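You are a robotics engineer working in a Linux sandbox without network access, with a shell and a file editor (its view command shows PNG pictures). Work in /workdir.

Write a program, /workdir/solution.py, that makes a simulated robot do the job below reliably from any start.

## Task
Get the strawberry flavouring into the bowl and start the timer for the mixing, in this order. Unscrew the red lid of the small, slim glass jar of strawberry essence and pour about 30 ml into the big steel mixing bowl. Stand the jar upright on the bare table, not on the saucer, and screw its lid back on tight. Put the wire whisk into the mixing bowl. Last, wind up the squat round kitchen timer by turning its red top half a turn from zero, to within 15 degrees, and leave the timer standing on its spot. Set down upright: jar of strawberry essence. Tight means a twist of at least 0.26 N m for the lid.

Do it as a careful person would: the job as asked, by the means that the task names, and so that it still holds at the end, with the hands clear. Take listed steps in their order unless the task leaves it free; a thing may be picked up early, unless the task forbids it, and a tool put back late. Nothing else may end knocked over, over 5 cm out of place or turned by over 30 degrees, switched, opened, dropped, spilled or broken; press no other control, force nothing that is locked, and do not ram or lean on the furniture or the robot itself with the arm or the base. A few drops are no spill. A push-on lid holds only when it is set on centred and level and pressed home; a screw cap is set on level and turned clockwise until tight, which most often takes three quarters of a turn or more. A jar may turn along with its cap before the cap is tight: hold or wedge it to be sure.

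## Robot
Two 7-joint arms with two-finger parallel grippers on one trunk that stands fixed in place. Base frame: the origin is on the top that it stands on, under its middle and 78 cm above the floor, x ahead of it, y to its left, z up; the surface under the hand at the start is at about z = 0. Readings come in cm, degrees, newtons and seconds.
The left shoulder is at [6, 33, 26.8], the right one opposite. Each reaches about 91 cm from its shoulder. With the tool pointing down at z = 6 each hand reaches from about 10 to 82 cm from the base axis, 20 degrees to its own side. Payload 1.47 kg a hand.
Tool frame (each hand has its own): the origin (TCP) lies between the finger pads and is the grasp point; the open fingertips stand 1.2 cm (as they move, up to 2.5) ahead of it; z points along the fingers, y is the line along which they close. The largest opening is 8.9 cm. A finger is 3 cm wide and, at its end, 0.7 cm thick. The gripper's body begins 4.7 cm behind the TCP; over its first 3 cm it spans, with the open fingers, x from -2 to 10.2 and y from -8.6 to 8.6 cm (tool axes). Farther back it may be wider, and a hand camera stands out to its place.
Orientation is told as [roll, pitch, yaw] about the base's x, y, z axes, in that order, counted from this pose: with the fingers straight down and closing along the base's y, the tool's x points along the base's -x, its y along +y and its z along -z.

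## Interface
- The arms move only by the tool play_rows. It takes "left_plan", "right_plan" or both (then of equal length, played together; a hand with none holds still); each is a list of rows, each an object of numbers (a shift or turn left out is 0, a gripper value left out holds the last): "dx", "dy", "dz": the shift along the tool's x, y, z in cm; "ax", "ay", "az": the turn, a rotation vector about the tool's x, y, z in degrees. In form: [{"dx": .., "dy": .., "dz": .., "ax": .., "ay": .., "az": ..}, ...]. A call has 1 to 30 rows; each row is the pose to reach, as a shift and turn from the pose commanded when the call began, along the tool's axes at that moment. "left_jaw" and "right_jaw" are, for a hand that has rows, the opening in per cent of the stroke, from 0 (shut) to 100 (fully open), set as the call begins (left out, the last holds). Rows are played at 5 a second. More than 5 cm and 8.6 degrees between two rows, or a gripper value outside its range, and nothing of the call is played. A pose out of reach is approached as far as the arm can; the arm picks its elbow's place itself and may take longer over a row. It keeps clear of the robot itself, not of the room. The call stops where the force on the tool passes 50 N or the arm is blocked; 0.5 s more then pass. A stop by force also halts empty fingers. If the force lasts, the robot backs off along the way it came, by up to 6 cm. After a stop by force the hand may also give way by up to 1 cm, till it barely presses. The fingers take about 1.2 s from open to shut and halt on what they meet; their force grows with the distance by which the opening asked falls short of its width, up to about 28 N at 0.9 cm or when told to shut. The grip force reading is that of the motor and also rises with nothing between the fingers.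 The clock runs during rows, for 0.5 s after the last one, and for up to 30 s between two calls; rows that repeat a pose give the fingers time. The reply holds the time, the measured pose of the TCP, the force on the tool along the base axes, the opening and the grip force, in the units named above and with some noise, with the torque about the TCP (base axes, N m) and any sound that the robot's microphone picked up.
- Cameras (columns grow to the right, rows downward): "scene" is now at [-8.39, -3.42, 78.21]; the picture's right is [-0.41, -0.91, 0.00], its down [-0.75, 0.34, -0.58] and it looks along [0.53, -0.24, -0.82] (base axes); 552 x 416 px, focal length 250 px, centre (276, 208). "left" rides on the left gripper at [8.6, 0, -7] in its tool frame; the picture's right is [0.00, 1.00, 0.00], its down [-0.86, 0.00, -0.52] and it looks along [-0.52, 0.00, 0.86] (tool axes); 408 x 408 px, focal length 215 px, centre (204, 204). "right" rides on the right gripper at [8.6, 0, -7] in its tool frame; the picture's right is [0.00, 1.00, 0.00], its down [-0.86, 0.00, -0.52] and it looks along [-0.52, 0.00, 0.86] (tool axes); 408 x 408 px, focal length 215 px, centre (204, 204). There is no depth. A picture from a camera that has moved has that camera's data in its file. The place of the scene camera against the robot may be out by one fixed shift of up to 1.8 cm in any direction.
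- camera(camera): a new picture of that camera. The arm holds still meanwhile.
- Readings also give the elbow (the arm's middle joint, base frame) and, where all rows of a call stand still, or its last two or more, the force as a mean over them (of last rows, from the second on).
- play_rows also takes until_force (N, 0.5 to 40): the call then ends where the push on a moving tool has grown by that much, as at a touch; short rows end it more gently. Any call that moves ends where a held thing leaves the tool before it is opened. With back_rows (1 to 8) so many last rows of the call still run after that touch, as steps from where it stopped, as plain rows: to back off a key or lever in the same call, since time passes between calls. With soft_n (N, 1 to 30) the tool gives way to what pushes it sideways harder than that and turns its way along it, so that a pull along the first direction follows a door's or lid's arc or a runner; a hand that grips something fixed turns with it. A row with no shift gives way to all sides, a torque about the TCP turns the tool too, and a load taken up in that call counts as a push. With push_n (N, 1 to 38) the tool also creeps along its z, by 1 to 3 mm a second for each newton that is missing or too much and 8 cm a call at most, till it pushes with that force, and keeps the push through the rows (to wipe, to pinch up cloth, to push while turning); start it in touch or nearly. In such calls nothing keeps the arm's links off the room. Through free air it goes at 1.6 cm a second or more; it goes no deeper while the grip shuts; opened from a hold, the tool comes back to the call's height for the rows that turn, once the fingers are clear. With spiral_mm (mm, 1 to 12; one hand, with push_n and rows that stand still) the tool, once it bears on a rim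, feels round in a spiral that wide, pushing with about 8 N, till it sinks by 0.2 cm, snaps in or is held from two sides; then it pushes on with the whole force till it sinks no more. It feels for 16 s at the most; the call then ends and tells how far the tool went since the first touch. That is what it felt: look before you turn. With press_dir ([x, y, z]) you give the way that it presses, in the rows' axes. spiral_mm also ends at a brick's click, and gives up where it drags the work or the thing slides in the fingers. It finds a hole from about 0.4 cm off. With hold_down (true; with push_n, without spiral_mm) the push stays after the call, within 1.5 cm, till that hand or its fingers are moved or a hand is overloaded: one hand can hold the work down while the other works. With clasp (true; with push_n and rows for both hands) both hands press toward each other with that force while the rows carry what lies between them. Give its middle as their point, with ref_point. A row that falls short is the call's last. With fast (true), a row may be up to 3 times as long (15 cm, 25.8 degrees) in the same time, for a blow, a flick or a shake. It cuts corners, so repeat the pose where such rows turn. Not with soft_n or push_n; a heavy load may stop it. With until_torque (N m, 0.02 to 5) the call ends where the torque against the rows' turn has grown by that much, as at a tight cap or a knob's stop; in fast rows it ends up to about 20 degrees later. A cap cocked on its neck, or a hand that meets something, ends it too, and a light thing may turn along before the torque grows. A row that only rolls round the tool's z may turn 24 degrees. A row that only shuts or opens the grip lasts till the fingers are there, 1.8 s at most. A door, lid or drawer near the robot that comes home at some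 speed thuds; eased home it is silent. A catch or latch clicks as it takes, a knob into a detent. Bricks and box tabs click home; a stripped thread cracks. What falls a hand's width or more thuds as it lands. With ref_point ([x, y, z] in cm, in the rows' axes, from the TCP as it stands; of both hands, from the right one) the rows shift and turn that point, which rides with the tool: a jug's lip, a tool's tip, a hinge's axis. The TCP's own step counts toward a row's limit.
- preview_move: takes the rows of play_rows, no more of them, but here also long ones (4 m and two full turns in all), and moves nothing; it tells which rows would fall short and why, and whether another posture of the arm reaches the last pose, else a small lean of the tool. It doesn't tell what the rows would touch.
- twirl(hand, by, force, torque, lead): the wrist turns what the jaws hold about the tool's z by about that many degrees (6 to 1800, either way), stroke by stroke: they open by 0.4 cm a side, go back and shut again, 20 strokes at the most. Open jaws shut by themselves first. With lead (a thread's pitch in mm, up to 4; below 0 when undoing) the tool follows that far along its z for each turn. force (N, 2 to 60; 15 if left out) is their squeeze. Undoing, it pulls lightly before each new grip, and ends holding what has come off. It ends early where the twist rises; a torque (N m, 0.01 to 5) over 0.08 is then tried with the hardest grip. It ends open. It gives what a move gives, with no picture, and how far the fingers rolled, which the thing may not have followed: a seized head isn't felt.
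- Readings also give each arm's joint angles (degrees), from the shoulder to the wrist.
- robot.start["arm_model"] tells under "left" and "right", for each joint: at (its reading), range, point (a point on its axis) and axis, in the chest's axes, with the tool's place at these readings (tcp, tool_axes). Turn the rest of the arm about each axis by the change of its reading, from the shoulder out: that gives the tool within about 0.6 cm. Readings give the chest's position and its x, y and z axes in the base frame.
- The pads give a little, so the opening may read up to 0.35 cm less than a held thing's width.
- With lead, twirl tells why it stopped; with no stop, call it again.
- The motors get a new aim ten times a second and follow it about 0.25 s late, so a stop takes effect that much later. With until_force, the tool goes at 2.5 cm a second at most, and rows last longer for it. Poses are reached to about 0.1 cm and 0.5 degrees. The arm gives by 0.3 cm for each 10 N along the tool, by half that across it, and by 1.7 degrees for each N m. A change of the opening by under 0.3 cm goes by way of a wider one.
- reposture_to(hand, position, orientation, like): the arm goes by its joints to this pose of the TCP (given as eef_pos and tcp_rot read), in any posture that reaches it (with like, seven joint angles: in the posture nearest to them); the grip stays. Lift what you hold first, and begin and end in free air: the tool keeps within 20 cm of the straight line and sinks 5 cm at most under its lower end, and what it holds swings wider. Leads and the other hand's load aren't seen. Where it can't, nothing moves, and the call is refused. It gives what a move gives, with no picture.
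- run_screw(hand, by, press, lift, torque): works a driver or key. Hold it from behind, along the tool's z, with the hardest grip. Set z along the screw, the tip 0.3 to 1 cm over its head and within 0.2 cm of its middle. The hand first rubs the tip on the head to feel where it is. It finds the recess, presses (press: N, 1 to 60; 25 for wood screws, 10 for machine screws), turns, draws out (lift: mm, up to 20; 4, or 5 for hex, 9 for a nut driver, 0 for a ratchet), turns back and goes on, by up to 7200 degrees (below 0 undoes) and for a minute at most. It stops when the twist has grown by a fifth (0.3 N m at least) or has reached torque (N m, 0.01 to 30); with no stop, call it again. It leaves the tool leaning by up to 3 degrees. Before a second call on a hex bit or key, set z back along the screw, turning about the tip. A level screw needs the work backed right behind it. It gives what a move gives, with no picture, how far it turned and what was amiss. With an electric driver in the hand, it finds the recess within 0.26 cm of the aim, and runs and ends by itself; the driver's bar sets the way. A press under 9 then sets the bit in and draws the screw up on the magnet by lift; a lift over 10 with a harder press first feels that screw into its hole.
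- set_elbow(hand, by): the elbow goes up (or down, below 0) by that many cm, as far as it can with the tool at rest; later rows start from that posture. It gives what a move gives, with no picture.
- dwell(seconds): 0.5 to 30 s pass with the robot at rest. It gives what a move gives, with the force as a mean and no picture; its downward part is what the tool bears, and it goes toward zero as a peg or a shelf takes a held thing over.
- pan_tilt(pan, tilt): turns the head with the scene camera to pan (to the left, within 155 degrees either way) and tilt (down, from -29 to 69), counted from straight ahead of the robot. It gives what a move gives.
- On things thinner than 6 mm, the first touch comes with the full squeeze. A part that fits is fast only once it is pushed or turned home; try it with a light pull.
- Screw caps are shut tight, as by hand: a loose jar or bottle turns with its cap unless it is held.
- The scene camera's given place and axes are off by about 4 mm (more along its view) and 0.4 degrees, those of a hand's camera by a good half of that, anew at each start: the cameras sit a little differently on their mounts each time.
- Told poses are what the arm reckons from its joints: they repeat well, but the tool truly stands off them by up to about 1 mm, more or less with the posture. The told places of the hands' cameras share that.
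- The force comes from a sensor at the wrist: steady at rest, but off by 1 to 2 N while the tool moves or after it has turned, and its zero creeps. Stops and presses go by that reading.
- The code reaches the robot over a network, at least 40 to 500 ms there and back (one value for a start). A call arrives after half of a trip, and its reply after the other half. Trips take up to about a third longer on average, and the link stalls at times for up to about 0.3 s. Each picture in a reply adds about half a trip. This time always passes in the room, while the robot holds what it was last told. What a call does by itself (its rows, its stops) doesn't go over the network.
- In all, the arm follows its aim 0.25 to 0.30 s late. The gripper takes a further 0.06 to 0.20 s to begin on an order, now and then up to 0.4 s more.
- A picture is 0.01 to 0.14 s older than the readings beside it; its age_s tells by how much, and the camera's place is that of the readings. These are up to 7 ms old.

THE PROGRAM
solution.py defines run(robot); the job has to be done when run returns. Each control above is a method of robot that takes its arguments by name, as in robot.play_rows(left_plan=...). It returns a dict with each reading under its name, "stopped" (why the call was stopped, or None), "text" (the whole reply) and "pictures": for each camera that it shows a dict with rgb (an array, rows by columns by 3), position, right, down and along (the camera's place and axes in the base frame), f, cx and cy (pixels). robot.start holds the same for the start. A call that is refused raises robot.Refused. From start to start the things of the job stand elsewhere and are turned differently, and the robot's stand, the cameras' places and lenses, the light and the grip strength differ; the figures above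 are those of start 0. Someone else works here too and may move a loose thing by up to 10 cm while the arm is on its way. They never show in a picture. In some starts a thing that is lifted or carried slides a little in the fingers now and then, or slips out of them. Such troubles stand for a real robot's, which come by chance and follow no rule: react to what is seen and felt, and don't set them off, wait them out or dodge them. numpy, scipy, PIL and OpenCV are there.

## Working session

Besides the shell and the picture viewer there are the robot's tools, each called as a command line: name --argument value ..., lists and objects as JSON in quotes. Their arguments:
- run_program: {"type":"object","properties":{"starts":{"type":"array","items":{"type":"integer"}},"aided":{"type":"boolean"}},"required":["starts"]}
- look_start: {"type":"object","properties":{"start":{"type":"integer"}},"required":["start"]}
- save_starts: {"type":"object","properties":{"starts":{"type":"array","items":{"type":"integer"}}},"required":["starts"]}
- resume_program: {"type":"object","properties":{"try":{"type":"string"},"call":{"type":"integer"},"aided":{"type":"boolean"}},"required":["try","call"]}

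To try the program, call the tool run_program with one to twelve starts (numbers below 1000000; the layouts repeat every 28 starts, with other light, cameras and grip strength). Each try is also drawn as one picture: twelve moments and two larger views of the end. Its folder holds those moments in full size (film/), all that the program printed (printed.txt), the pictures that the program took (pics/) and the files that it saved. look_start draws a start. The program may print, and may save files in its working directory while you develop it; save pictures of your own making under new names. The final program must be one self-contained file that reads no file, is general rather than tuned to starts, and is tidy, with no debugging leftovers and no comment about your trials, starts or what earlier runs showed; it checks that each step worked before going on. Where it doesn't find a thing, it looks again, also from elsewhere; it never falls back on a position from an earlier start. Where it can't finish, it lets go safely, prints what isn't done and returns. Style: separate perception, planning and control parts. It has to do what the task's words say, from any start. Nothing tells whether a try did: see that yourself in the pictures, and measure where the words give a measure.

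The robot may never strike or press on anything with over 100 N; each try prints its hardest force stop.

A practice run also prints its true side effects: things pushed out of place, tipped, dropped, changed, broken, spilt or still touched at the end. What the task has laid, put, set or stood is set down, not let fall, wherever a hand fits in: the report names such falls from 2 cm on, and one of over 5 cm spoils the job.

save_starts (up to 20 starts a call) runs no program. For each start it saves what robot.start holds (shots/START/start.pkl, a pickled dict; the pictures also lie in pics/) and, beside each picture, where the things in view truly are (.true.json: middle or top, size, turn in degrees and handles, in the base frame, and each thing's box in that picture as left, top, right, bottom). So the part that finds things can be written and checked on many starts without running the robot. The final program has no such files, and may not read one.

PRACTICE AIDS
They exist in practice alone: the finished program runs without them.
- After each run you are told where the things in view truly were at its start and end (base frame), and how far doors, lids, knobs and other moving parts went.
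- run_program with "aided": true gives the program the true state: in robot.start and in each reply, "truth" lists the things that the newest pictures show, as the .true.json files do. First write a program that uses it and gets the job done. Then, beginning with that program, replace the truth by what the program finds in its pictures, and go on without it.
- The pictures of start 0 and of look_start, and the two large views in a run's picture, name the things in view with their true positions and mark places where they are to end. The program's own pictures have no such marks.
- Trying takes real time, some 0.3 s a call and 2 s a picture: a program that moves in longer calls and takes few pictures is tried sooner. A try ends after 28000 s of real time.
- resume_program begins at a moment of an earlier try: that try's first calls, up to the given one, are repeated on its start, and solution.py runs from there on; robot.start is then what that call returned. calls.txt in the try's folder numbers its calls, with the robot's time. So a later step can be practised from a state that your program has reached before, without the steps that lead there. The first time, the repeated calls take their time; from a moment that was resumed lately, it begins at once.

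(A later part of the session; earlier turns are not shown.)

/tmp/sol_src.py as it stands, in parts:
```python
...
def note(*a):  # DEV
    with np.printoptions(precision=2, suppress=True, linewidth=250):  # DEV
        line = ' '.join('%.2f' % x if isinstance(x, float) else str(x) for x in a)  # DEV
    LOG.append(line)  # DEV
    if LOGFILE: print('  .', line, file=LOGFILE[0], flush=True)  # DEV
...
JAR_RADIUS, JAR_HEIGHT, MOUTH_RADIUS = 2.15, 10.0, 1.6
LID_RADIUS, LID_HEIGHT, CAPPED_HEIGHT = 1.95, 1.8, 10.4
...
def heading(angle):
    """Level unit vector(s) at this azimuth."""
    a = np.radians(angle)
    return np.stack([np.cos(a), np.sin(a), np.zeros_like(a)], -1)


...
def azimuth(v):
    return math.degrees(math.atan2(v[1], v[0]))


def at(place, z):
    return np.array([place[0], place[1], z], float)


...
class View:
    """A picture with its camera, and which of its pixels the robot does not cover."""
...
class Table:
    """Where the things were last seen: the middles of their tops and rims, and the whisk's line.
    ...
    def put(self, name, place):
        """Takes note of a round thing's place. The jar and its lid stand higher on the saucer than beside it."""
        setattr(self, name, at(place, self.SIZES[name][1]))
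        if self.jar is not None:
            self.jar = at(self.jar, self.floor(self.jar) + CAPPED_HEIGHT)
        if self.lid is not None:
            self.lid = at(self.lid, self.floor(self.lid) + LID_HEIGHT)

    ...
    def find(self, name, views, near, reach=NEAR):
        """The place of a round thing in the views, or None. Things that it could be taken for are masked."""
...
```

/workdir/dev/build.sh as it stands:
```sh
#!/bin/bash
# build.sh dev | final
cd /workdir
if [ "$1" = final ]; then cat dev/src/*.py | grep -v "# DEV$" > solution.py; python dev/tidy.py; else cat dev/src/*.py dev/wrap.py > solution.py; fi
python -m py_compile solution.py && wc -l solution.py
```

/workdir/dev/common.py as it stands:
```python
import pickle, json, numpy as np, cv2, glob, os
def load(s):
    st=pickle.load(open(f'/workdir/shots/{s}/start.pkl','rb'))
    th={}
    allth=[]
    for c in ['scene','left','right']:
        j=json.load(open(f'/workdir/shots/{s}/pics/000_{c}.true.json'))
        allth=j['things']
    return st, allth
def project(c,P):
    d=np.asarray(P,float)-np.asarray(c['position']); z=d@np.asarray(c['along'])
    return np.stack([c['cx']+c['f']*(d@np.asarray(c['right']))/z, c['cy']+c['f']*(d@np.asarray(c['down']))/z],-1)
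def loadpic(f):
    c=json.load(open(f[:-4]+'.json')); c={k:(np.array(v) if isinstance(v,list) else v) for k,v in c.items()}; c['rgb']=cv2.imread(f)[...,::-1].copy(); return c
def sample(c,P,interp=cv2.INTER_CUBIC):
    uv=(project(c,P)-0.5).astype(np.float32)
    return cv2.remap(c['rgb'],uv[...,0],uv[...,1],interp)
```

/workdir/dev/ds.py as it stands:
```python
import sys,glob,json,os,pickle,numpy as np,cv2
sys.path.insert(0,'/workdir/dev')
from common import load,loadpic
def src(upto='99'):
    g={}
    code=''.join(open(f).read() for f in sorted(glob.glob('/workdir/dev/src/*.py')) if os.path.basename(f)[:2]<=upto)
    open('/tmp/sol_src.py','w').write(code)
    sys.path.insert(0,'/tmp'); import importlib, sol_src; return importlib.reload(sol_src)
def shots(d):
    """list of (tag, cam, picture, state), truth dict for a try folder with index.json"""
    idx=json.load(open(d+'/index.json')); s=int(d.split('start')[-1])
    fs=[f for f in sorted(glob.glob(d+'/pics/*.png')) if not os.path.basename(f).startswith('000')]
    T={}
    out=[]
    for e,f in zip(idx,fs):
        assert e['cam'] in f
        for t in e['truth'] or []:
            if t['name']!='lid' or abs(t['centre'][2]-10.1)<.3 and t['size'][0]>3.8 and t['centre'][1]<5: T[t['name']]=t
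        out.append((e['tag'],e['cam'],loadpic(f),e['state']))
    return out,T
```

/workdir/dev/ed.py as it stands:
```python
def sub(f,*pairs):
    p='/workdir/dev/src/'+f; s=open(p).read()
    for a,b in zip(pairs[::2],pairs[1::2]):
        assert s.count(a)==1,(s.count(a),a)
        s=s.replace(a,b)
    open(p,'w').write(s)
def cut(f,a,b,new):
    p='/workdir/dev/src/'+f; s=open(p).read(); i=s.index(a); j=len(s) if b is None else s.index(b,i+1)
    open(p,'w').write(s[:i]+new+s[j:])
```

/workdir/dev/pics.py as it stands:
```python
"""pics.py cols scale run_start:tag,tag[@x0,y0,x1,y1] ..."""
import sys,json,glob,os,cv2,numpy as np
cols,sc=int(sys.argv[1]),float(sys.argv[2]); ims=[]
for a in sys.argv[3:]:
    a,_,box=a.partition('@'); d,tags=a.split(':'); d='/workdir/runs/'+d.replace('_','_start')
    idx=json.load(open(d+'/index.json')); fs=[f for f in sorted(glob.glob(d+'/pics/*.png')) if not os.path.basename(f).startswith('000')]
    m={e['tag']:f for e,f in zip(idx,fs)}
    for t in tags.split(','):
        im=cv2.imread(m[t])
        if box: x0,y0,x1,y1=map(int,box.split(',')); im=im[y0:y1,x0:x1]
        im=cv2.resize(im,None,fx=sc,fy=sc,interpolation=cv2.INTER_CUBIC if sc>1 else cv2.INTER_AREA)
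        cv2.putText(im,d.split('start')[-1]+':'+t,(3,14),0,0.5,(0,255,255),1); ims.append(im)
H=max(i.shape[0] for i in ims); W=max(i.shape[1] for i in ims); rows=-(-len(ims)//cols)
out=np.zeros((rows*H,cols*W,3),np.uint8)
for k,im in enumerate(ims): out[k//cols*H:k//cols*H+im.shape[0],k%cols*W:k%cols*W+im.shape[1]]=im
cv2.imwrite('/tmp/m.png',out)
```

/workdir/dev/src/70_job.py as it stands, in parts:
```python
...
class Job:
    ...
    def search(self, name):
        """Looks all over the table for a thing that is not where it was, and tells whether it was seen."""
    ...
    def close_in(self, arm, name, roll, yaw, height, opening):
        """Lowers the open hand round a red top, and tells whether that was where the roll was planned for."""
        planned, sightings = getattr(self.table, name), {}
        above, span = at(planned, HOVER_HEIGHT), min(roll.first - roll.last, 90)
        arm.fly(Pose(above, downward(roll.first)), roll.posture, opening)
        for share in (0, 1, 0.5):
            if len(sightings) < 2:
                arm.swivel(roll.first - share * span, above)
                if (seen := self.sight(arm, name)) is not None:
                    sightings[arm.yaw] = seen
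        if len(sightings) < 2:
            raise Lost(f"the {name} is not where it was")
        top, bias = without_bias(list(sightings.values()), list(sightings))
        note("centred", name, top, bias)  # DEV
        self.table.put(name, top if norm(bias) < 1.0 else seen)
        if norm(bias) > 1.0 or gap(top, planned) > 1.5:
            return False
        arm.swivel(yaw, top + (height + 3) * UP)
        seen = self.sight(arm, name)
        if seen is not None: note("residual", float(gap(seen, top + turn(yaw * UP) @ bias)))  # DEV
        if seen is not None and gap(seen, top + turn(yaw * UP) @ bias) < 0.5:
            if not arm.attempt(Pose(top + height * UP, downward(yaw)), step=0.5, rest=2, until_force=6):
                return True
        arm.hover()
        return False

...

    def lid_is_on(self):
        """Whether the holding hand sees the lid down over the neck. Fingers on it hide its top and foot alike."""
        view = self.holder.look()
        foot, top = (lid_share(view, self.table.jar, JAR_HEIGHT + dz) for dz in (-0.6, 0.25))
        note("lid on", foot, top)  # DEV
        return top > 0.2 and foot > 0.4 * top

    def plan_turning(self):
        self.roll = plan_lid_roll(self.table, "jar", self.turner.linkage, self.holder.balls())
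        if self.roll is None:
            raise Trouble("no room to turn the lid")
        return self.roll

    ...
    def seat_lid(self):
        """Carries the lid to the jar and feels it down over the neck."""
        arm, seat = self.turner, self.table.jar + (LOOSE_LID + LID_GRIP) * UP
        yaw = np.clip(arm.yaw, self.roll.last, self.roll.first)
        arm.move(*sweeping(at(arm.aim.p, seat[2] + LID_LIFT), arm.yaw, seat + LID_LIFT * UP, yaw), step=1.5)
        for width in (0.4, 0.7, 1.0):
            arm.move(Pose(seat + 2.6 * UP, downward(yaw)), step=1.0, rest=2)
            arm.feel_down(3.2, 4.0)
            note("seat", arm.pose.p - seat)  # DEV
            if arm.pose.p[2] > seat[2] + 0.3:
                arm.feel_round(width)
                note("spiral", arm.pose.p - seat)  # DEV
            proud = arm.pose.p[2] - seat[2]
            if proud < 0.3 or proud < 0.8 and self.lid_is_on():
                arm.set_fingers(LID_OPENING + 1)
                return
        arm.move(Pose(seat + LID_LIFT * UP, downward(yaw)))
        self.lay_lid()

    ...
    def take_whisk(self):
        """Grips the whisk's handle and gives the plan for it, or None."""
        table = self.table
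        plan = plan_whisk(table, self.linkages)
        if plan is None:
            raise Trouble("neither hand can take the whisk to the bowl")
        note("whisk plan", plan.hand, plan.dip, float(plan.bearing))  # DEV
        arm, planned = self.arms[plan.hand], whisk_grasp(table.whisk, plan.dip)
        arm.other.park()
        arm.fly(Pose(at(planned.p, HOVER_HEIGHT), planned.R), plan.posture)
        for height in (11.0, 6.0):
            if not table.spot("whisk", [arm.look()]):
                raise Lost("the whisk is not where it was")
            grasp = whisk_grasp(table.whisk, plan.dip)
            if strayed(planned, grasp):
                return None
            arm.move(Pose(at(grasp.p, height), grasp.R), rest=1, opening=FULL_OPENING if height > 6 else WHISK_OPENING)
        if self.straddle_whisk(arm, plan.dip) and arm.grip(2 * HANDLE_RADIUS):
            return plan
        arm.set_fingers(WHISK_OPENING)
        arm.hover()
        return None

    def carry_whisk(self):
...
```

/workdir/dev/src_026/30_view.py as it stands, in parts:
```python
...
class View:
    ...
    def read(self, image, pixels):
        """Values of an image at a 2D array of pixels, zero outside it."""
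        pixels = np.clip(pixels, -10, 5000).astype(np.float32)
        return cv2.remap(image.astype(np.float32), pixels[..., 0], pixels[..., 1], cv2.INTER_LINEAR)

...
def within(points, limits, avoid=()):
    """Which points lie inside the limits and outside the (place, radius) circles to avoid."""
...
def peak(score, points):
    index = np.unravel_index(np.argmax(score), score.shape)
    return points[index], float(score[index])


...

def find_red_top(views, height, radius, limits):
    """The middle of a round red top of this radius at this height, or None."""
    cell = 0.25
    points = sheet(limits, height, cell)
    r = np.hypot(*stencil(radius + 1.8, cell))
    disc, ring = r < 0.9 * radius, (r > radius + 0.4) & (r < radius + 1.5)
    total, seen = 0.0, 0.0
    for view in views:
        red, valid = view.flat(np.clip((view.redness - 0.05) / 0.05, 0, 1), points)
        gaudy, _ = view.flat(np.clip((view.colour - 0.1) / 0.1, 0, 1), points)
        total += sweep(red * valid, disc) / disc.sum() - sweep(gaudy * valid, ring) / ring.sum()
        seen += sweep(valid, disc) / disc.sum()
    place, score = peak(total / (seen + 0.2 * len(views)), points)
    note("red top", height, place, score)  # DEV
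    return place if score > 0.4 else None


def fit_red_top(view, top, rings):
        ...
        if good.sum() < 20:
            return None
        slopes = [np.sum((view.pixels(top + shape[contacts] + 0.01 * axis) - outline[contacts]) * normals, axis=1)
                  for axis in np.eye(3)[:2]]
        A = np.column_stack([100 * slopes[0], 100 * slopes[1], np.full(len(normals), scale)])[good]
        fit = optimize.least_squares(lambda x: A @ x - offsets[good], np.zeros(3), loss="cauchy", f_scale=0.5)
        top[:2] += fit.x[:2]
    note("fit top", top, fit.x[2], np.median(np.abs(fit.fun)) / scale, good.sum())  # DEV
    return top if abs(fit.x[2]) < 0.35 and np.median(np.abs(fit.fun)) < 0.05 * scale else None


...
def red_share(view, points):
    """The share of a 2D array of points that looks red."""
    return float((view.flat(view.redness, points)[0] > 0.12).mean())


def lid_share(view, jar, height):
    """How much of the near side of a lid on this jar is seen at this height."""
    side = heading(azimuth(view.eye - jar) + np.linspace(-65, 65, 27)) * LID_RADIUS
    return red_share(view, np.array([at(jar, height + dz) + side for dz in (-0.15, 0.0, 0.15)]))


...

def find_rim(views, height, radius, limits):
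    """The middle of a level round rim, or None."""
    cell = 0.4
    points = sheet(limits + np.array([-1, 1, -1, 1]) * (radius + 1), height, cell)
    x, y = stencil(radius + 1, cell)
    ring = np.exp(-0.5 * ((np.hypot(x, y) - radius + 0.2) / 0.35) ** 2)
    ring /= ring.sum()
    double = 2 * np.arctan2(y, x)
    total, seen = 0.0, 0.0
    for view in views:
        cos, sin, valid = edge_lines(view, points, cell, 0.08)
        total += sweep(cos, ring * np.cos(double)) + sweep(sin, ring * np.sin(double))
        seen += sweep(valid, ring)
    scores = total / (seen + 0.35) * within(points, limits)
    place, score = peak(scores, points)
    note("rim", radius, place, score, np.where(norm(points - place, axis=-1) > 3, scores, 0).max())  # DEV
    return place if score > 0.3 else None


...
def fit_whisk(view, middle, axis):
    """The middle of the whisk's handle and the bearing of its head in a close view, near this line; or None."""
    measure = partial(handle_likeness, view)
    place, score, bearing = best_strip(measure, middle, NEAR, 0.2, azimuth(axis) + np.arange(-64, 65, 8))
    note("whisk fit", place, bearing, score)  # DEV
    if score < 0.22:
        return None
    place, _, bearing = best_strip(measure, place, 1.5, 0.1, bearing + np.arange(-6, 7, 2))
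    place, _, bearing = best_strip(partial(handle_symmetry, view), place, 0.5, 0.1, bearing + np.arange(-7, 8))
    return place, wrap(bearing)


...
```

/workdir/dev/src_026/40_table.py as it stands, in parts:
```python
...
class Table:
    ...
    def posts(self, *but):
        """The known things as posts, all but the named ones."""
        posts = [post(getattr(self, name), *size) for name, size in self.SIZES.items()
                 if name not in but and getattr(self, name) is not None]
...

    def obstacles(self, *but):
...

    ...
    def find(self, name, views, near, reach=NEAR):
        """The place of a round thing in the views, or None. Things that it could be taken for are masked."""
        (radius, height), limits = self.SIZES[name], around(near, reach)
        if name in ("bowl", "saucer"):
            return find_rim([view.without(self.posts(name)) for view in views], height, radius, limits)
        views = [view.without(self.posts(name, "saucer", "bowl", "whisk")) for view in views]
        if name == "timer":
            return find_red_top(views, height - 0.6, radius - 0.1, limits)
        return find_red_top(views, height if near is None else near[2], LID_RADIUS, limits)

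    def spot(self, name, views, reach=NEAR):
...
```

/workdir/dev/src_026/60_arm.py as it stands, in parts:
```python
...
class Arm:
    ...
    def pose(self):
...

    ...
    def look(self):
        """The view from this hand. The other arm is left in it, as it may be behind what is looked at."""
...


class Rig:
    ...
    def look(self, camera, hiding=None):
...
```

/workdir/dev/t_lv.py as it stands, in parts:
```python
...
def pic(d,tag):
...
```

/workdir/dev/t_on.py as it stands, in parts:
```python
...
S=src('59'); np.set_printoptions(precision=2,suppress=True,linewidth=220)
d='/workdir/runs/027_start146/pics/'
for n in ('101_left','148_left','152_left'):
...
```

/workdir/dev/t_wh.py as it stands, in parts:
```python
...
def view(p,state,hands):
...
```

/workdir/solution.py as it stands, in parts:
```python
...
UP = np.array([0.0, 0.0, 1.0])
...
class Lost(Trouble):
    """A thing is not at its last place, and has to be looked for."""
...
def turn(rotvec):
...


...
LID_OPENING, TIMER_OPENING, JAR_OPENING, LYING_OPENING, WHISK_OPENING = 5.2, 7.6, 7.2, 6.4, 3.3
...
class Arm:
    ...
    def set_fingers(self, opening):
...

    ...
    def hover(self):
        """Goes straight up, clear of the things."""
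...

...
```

```bash
cd /workdir; for d in runs/01[5-9]_* runs/02[0-6]_*; do [ -f $d/log.txt ] && grep -hE "^  \. (seat|spiral|lid on)" $d/log.txt | sed -E 's/^  \. //; s/seat \[ *[-0-9.e]+ +[-0-9.e]+ +([-0-9.e]+) *\]/s\1/; s/spiral \[ *[-0-9.e]+ +[-0-9.e]+ +([-0-9.e]+) *\]/sp\1/; s/lid on ([0-9.]+) ([0-9.]+)/\1\/\2/' | tr '\n' ' ' | sed "s|^|${d#runs/} |; s/_start/_/" ; echo; done | grep -v '^$' | awk '{ if (NF!=4) print; else {n++; split($2,a,"/"); split($4,b,"/"); if(a[2]>mx)mx=a[2]; if(mn==""||b[2]<mn)mn=b[2]; s=substr($3,2)+0; if(s>smx)smx=s} } END {print n" plain: max top when off",mx,"min top when on",mn,"max seat",smx}' | cut -c1-200
```

```text
015_75 0.04/0.00 
015_76 0.00/0.06 
015_77 0.05/0.00 
015_80 0.07/0.00 
016_75 0.04/0.00 s1.2 sp0.04 0.70/0.70 1.00/0.94 
016_76 0.00/0.00 s0.03 0.64/0.65 1.00/0.96 
016_77 0.05/0.02 s1.16 sp0. 0.41/0.48 0.89/0.93 
016_80 0.05/0.00 s0.05 0.54/0.56 0.84/0.85 
017_81 0.07/0.00 
017_82 0.00/0.00 
017_83 0.00/0.00 s-0.03 0.38/0.46 0.79/0.78 
017_84 0.01/0.00 s1.05 sp1.01 0.00/0.69 s1.08 sp0.94 0.00/0.49 s1.04 sp1.02 0.70/0.69 0.00/0.00 
017_85 0.00/0.00 s-0.03 0.58/0.57 0.73/0.70 
017_86 0.00/0.00 s1.16 sp1.13 0.00/0.51 s1.16 sp1.13 0.48/0.63 0.00/0.07 
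017_88 0.00/0.00 s1.08 sp-0.07 0.48/0.57 0.85/0.85 
017_89 0.14/0.00 s1.18 sp0.01 0.31/0.47 0.60/0.84 
017_90 0.11/0.00 s1.11 sp1.07 0.00/0.22 s1.11 sp1.04 0.01/0.58 s1.07 sp1. 0.00/0.22 0.00/0.00 s1.12 sp1.08 0.00/0.52 s1.08 sp1.02 0.00/0.10 s1.1 sp1.06 0.07/0.47 0.00/0.00 s1.13 sp1.07 0.00/0.44 s1.1 
017_91 0.19/0.01 s-0.01 0.56/0.63 0.77/0.85 
017_92 0.04/0.00 s-0.03 0.48/0.52 0.93/0.93 
018_88 0.00/0.00 s1.05 sp-0.12 0.85/0.84 
018_97 0.09/0.00 s1.16 sp-0.01 0.72/0.78 
018_98 0.00/0.00 s1.14 sp-0.02 0.91/0.90 
023_104 0.11/0.00 s1.11 sp-0.03 0.79/0.81 
023_111 0.02/0.00 s1.11 sp-0.06 0.86/0.85 
024_109 0.10/0.00 
025_114 0.09/0.01 s1.08 sp-0.05 0.69/0.79 
025_116 0.04/0.00 s1.08 sp-0.04 0.94/0.91 
026_123 0.10/0.05 s1.02 sp-0.17 0.89/0.85 
026_125 0.28/0.01 s1.15 sp0. 0.60/0.81 
026_128 0.00/0.00 s1.18 sp0.03 0.83/0.81 
026_130 0.00/0.00 s1.09 sp-0.05 0.93/0.93 
36 plain: max top when off 0.04 min top when on 0.59 max seat 0.06
```

```bash
cd /workdir/dev; export OMP_NUM_THREADS=1; cat > t_on2.py <<'E'
from ds import *
S=src('59'); np.set_printoptions(precision=2,suppress=True,linewidth=220)
d='/workdir/runs/027_start146/pics/'
vs=[S.View(loadpic(d+n+'.png'),np.zeros((0,4))) for n in ('158_right','159_scene','162_right')]
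t=S.Table(); t.put('saucer',[35,-21.7]); t.put('jar',[32,-2.5]); t.put('timer',[18.8,-9.3]); t.put('bowl',[69.4,-16.3])
print(t.find('lid',vs,None,35),S.LOG)
E
python t_on2.py
```

```text
[ 72.25 -14.     1.8 ] ['red top 1.80 [ 72.25 -14.     1.8 ] 0.43']
```

```bash
cd /workdir/dev; export OMP_NUM_THREADS=1; cp -r src src_027; python - <<'E'
from ed import *
sub('30_view.py','''def find_red_top(views, height, radius, limits):
    """The middle of a round red top of this radius at this height, or None."""''','''def find_red_top(views, height, radius, limits, posts):
    """The middle of a round red top of this radius at this height, outside the posts; or None."""''',
'''    place, score = peak(total / (seen + 0.2 * len(views)), points)
''','''    free = within(points, limits, zip(posts, posts[:, 2]))
    place, score = peak(free * total / (seen + 0.2 * len(views)), points)
''',
'''def lid_share(view, jar, height):
    """How much of the near side of a lid on this jar is seen at this height."""
    side = heading(azimuth(view.eye - jar) + np.linspace(-65, 65, 27)) * LID_RADIUS
    return red_share(view, np.array([at(jar, height + dz) + side for dz in (-0.15, 0.0, 0.15)]))
''','''def lid_share(view, jar):
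    """How much is seen of the near side of a lid on this jar."""
    side = heading(azimuth(view.eye - jar) + np.linspace(-65, 65, 27)) * LID_RADIUS
    return red_share(view, np.array([at(jar, JAR_HEIGHT + dz) + side for dz in (0.1, 0.25, 0.4)]))
''')
sub('40_table.py','''        if name == "timer":
            return find_red_top(views, height - 0.6, radius - 0.1, limits)
        return find_red_top(views, height if near is None else near[2], LID_RADIUS, limits)
''','''        taken = self.obstacles(name, "saucer", "whisk")
        if name == "timer":
            return find_red_top(views, height - 0.6, radius - 0.1, limits, taken)
        return find_red_top(views, height if near is None else near[2], LID_RADIUS, limits, taken)
''')
cut('70_job.py','    def lid_is_on(self):','    def plan_turning','''    def lid_is_on(self):
        share = lid_share(self.holder.look(), self.table.jar)
        note("lid on", share)  # DEV
        return share > 0.3

''')
sub('70_job.py','''            if arm.pose.p[2] > seat[2] + 0.3:
''','''            if arm.pose.p[2] > seat[2] + 0.4:
''','''            proud = arm.pose.p[2] - seat[2]
            if proud < 0.3 or proud < 0.8 and self.lid_is_on():
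''','''            if arm.pose.p[2] < seat[2] + 0.5:
''')
E
python t_on2.py; cat > t_on3.py <<'E'
from t_lv import *
on,off=[],[]
for d in sorted(glob.glob('/workdir/runs/02[356]_*')):
    L=open(d+'/log.txt').read().split('\n'); m=re.search(r'neck \[([^\]]*)\]','\n'.join(L))
    if not m: continue
    c=np.array(m[1].split(),float); k=0
    for i,l in enumerate(L):
        if l.startswith('  . lid on'):
            p,e=pic(d,L[i-1].split()[0]); o=[]
            for dz in (-0.5,0,0.5):
                q=dict(p); q['position']=p['position']+[0,0,dz]; o.append(S.lid_share(S.View(q,np.zeros((0,4))),c))
            (on if k else off).append(o); k+=1
print('off max',np.max(off,0),'on min',np.min(on,0),len(on))
E
python t_on3.py
```

```text
None ['red top 1.80 [ 63.25 -27.75   1.8 ] 0.20']
off max [0.11111111 0.07407407 0.20987654] on min [0.62962963 0.59259259 0.60493827] 35
```

```bash
cd /workdir/dev; sed -i 's/return share > 0.3$/return share > 0.4/' src/70_job.py; cat > margins.py <<'E'
import sys,re,glob,numpy as np
from collections import defaultdict
np.set_printoptions(precision=2,suppress=True,linewidth=200)
D=defaultdict(list); vec=lambda s:np.array(s.split(),float)
for d in sorted(sum([glob.glob(f'/workdir/runs/{r}_start*') for r in sys.argv[1:]],[])):
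    L=open(d+'/log.txt').read().split('\n'); name=None; spot=None; cam=None; step=''
    for i,l in enumerate(L):
        if ' pic ' in l[:10]: cam=l.split()[-1]
        if not l.startswith('  . '): continue
        l=l[4:]; V=[vec(x) for x in re.findall(r'\[([-0-9.e ]+)\]',l)]; rest=re.sub(r'\[[^\]]*\]','',l).split()
        if l.startswith('STEP'): step=rest[1]
        if l.startswith('centred'): name=rest[1]; D['bias '+name].append(np.linalg.norm(V[1]))
        if l.startswith('residual'): D['res '+name].append(float(rest[1]))
        if l.startswith('hold '): spot=V[0]; k=0
        if l.startswith('fit top'):
            kind='timer' if 5<V[0][2]<7 else ('lid' if V[0][2]<4 else 'jar')
            D['radius '+kind].append(float(rest[2])); D['median '+kind].append(float(rest[3])); D['good '+kind].append(float(rest[4]))
            if cam=='left' and step=='unscrew' and spot is not None and k<2: D[f'hold gap {k}'].append(np.linalg.norm((V[0]-spot)[:2])); k+=1
        if l.startswith('neck'): D['neck'].append(float(rest[1]))
        if l.startswith('rim'): D['rim '+rest[1]+' '+step].append(float(rest[2])); D['rim2nd '+rest[1]].append(float(rest[3]))
        if l.startswith('red top') and step=='find': D['red '+rest[2]].append(float(rest[3]))
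        if l.startswith('whisk fit'): D['whisk fit'].append(float(rest[3]))
        if l.startswith('whisk ['): D['whisk'].append(float(rest[2]))
        if l.startswith('pull'): D['pull free' if float(rest[2])>-2.5 else 'pull fast'].append(float(rest[2]))
for k in sorted(D):
    v=np.sort(D[k]); print('%-22s n=%3d'%(k,len(v)),v[:3],'%.2f'%np.median(v),v[-3:])
E
python margins.py 023 025 026
```

```text
bias jar               n=108 [0.02 0.03 0.04] 0.20 [0.38 0.39 0.46]
bias lid               n= 35 [0.03 0.04 0.05] 0.22 [0.33 0.34 0.35]
bias timer             n= 32 [0.02 0.09 0.09] 0.25 [0.41 0.43 0.44]
good jar               n=431 [32. 32. 32.] 43.00 [43. 43. 43.]
good lid               n=105 [43. 43. 43.] 43.00 [43. 43. 43.]
good timer             n=128 [43. 43. 43.] 43.00 [43. 43. 43.]
hold gap 0             n= 37 [0.04 0.05 0.11] 0.27 [ 0.5   5.31 61.34]
hold gap 1             n= 35 [0.06 0.07 0.07] 0.28 [0.57 0.58 0.59]
median jar             n=431 [0. 0. 0.] 0.01 [0.03 0.03 0.03]
median lid             n=105 [0. 0. 0.] 0.01 [0.01 0.01 0.01]
median timer           n=128 [0.   0.01 0.01] 0.01 [0.02 0.02 0.02]
neck                   n= 35 [0.83 0.85 0.85] 0.89 [0.92 0.92 0.93]
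pull fast              n= 46 [-8.64 -8.04 -7.49] -6.27 [-4.58 -4.13 -3.61]
pull free              n= 35 [-2.17 -2.16 -2.08] -0.29 [-0.04 -0.03  0.05]
radius jar             n=431 [-0.3  -0.25 -0.23] -0.09 [0.05 0.06 0.09]
radius lid             n=105 [-0.15 -0.14 -0.14] -0.10 [-0.03 -0.02 -0.01]
radius timer           n=128 [-0.19 -0.13 -0.13] -0.03 [0.1  0.11 0.11]
red 11.00              n= 36 [0.42 0.43 0.46] 0.56 [0.63 0.63 0.64]
red 5.30               n= 36 [0.64 0.65 0.68] 0.74 [0.81 0.81 0.83]
res jar                n=108 [0.01 0.01 0.01] 0.09 [0.25 0.25 0.26]
res lid                n= 35 [0.03 0.04 0.04] 0.11 [0.23 0.24 0.29]
res timer              n= 32 [0.02 0.02 0.03] 0.18 [0.32 0.32 0.33]
rim 12.90 find         n= 36 [0.49 0.49 0.49] 0.57 [0.61 0.64 0.65]
rim 12.90 pour         n= 70 [0.38 0.39 0.42] 0.54 [0.6  0.61 0.62]
rim 12.90 put          n= 34 [0.35 0.35 0.39] 0.52 [0.57 0.58 0.58]
rim 12.90 unscrew      n= 38 [0.35 0.37 0.38] 0.41 [0.5  0.51 0.51]
rim 7.50 find          n= 36 [0.45 0.45 0.47] 0.53 [0.6  0.61 0.63]
rim 7.50 unscrew       n= 38 [0.29 0.32 0.32] 0.42 [0.47 0.48 0.56]
rim2nd 12.90           n=178 [0.16 0.17 0.17] 0.24 [0.3  0.31 0.31]
rim2nd 7.50            n= 74 [0.18 0.18 0.18] 0.25 [0.35 0.35 0.35]
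whisk                  n= 41 [0.5  0.91 1.25] 1.46 [1.5 1.5 1.5]
whisk fit              n= 91 [0.23 0.27 0.29] 0.43 [0.53 0.54 0.56]
```

```bash
cd /workdir; grep -c MOVED runs/02[356]_start*/log.txt | grep -v ':0'; grep -B1 -E "whisk fit .* 0\.[012][0-9]$" runs/02[2356]_start*/log.txt | cut -c1-120; grep -B1 -E "fit top \[[^]]*\] -0\.(2[2-9]|3)" runs/02[356]_start*/log.txt | cut -c1-120; grep -E "rim 7.50 .*\] 0\.(2|3[0-4])" runs/02[356]_start*/log.txt | cut -c1-120
```

```text
runs/023_start100/log.txt:1
runs/023_start102/log.txt:1
runs/026_start122/log.txt:1
runs/023_start104/log.txt-173 pic right
runs/023_start104/log.txt:  . whisk fit [46.69 24.33  1.4 ] 14.00 0.27
--
runs/023_start105/log.txt-172 pic right
runs/023_start105/log.txt:  . whisk fit [53.03 18.57  1.4 ] -2.00 0.23
--
runs/023_start108/log.txt-172 pic right
runs/023_start108/log.txt:  . whisk fit [43.72 11.46  1.4 ] -4.00 0.29
--
runs/026_start126/log.txt-167 pic right
runs/026_start126/log.txt:  . whisk fit [43.16  8.78  1.4 ] 9.00 0.29
runs/023_start103/log.txt-38 pic left
runs/023_start103/log.txt:  . fit top [24.61 -6.79 10.4 ] -0.22 0.01 43
--
runs/023_start105/log.txt-38 pic left
runs/023_start105/log.txt:  . fit top [47.04 -6.89 10.4 ] -0.30 0.00 43
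--
runs/026_start122/log.txt-39 pic left
runs/026_start122/log.txt:  . fit top [14.29  0.78 10.4 ] -0.25 0.01 43
--
runs/026_start133/log.txt-38 pic left
runs/026_start133/log.txt:  . fit top [45.57 -8.27 10.4 ] -0.22 0.01 43
--
runs/026_start137/log.txt-38 pic left
runs/026_start137/log.txt:  . fit top [24.51  0.59 10.4 ] -0.23 0.01 33
runs/023_start100/log.txt:  . rim 7.50 [ 29.45 -26.7    2.  ] 0.32 0.23583692
runs/023_start102/log.txt:  . rim 7.50 [ 34.95 -23.55   2.  ] 0.34 0.25109836
runs/023_start108/log.txt:  . rim 7.50 [ 25.15 -21.35   2.  ] 0.34 0.27015537
runs/025_start118/log.txt:  . rim 7.50 [ 33.35 -21.15   2.  ] 0.29 0.24402514
runs/026_start126/log.txt:  . rim 7.50 [ 29.05 -25.55   2.  ] 0.32 0.26134345
```

```bash
cd /workdir; grep -B6 -A3 MOVED runs/023_start100/log.txt runs/023_start102/log.txt runs/026_start122/log.txt -h | cut -c1-130; rm -f /tmp/m.png; python dev/pics.py 4 0.75 023_104:173 023_105:172 023_108:172 026_126:167
```

```text
23 42.6 play {'until_force': 6} R [30.05,-26.6,11.7] [0.0,0.1,149.8] w6.2 g0.0 F[0.02,0.01,0.02] M[0.0,-0.02,-0.01] q[-6,-40,24,16
24 pic right
25 pic scene
  . rim 7.50 [ 29.45 -26.7    2.  ] 0.32 0.23583692
  . red top 5.30 [ 34.5  -12.75   5.3 ] 0.76
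  . rim 12.90 [ 50.3 -18.3  12.5] 0.35 0.22601846
  . MOVED bowl [ 50.3 -18.3  12.5]
  . roll [18.5 -4.  11.3] 65 374.08 1.37
  . hold [18.5 -4.   0. ] -160 0 65.00 3.77
26 45.1 play {'right_jaw': 0.0} R [30.06,-26.61,11.72] [0.0,0.1,149.8] w3.88 g28.5 F[-0.15,-0.15,0.25] M[0.01,0.01,0.0] q[-6,-40,2
--
23 43.4 play {'until_force': 6} R [35.05,-23.66,11.66] [0.0,-0.3,152.9] w6.2 g0.1 F[0.26,-0.17,0.0] M[0.03,0.03,-0.01] q[-1,-23,20
24 pic right
25 pic scene
  . rim 7.50 [ 34.95 -23.55   2.  ] 0.34 0.25109836
  . red top 5.30 [37.  -6.   5.3] 0.76
  . rim 12.90 [ 56.3 -18.3  12.5] 0.37 0.24496783
  . MOVED bowl [ 56.3 -18.3  12.5]
  . roll [14.  -2.5 11.3] 75 377.69 1.29
  . hold [14.  -2.5  0. ] -160 0 75.00 3.90
26 46.7 play {'right_jaw': 0.0} R [35.06,-23.67,11.68] [0.0,-0.2,152.9] w3.93 g27.8 F[0.07,-0.31,0.26] M[0.04,0.02,0.0] q[-1,-23,2
--
23 43.7 play {'until_force': 6} R [35.1,-22.53,11.66] [-0.2,-0.1,154.6] w6.19 g0.0 F[0.05,0.05,-0.13] M[-0.01,0.0,0.0] q[1,-23,20,
24 pic right
25 pic scene
  . rim 7.50 [ 34.85 -22.55   2.  ] 0.36 0.24500157
  . red top 5.30 [34.75 -4.    5.3 ] 0.72
  . rim 12.90 [ 56.  -16.2  12.5] 0.39 0.23965265
  . MOVED bowl [ 56.  -16.2  12.5]
  . roll [14.   0.5 11.3] 75 379.05 1.37
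  . hold [14.   0.5  0. ] -160 0 75.00 3.46
26 46.5 play {'right_jaw': 0.0} R [35.11,-22.53,11.67] [-0.2,-0.1,154.6] w3.91 g27.5 F[-0.13,-0.04,0.1] M[0.0,-0.01,-0.01] q[1,-23
```

View /tmp/m.png

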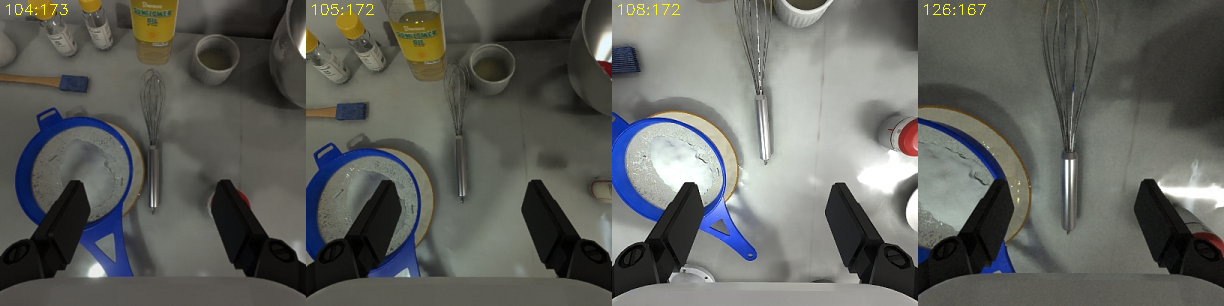

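```bash
cd /workdir/dev; export OMP_NUM_THREADS=1; python - <<'E'
from ed import *
sub('30_view.py','''def find_red_top(views, height, radius, limits, posts):''','''def find_red_top(views, height, radius, limits, posts, least):''',
'    return place if score > 0.4 else None\n','    return place if score > least else None\n',
'abs(fit.x[2]) < 0.35 and','abs(fit.x[2]) < 0.5 and',
'''def find_rim(views, height, radius, limits):
    """The middle of a level round rim, or None."""''','''def find_rim(views, height, radius, limits, last):
    """The middle of a level round rim, or None. Away from its last place, a rim has to show more clearly."""''',
'''    scores = total / (seen + 0.35) * within(points, limits)
''','''    away = within(points, limits, [] if last is None else [(last, 3.0)])
    scores = total / (seen + 0.35) * within(points, limits) - 0.1 * away
''','    if score < 0.22:\n','    if score < 0.15:\n')
sub('40_table.py','height, radius, limits)\n        views','height, radius, limits, near)\n        views',
'radius - 0.1, limits, taken)','radius - 0.1, limits, taken, 0.45)','LID_RADIUS, limits, taken)','LID_RADIUS, limits, taken, 0.33)')
sub('70_job.py','turn(yaw * UP) @ bias) < 0.5:','turn(yaw * UP) @ bias) < 0.75:',
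'''        arm.set_fingers(WHISK_OPENING)
        arm.hover()
        return None
''','''        arm.set_fingers(WHISK_OPENING)
        arm.hover()
        raise Lost("the fingers missed the whisk's handle")
''')
E
cd ..; dev/build.sh final; dev/build.sh dev; grep -n "def insist" -A14 solution.py
```

```text
1768 solution.py
1846 solution.py
1276:    def insist(self, name, step):
1277-        """Repeats a step that gives nothing, or loses its thing, until it has worked."""
1278-        for _ in range(ATTEMPTS):
1279-            try:
1280-                result = step()
1281-                if result:
1282-                    return result
1283-            except Lost as loss:
1284-                note("LOST", loss)  # DEV
1285-                if not self.search(name):
1286-                    raise Trouble(f"the {name} is not to be seen") from loss
1287-        raise Trouble(f"{ATTEMPTS} attempts with the {name} did not work out")
1288-
1289-    def give_up(self):
1290-        """Sets down what the hands hold and takes them away."""
```

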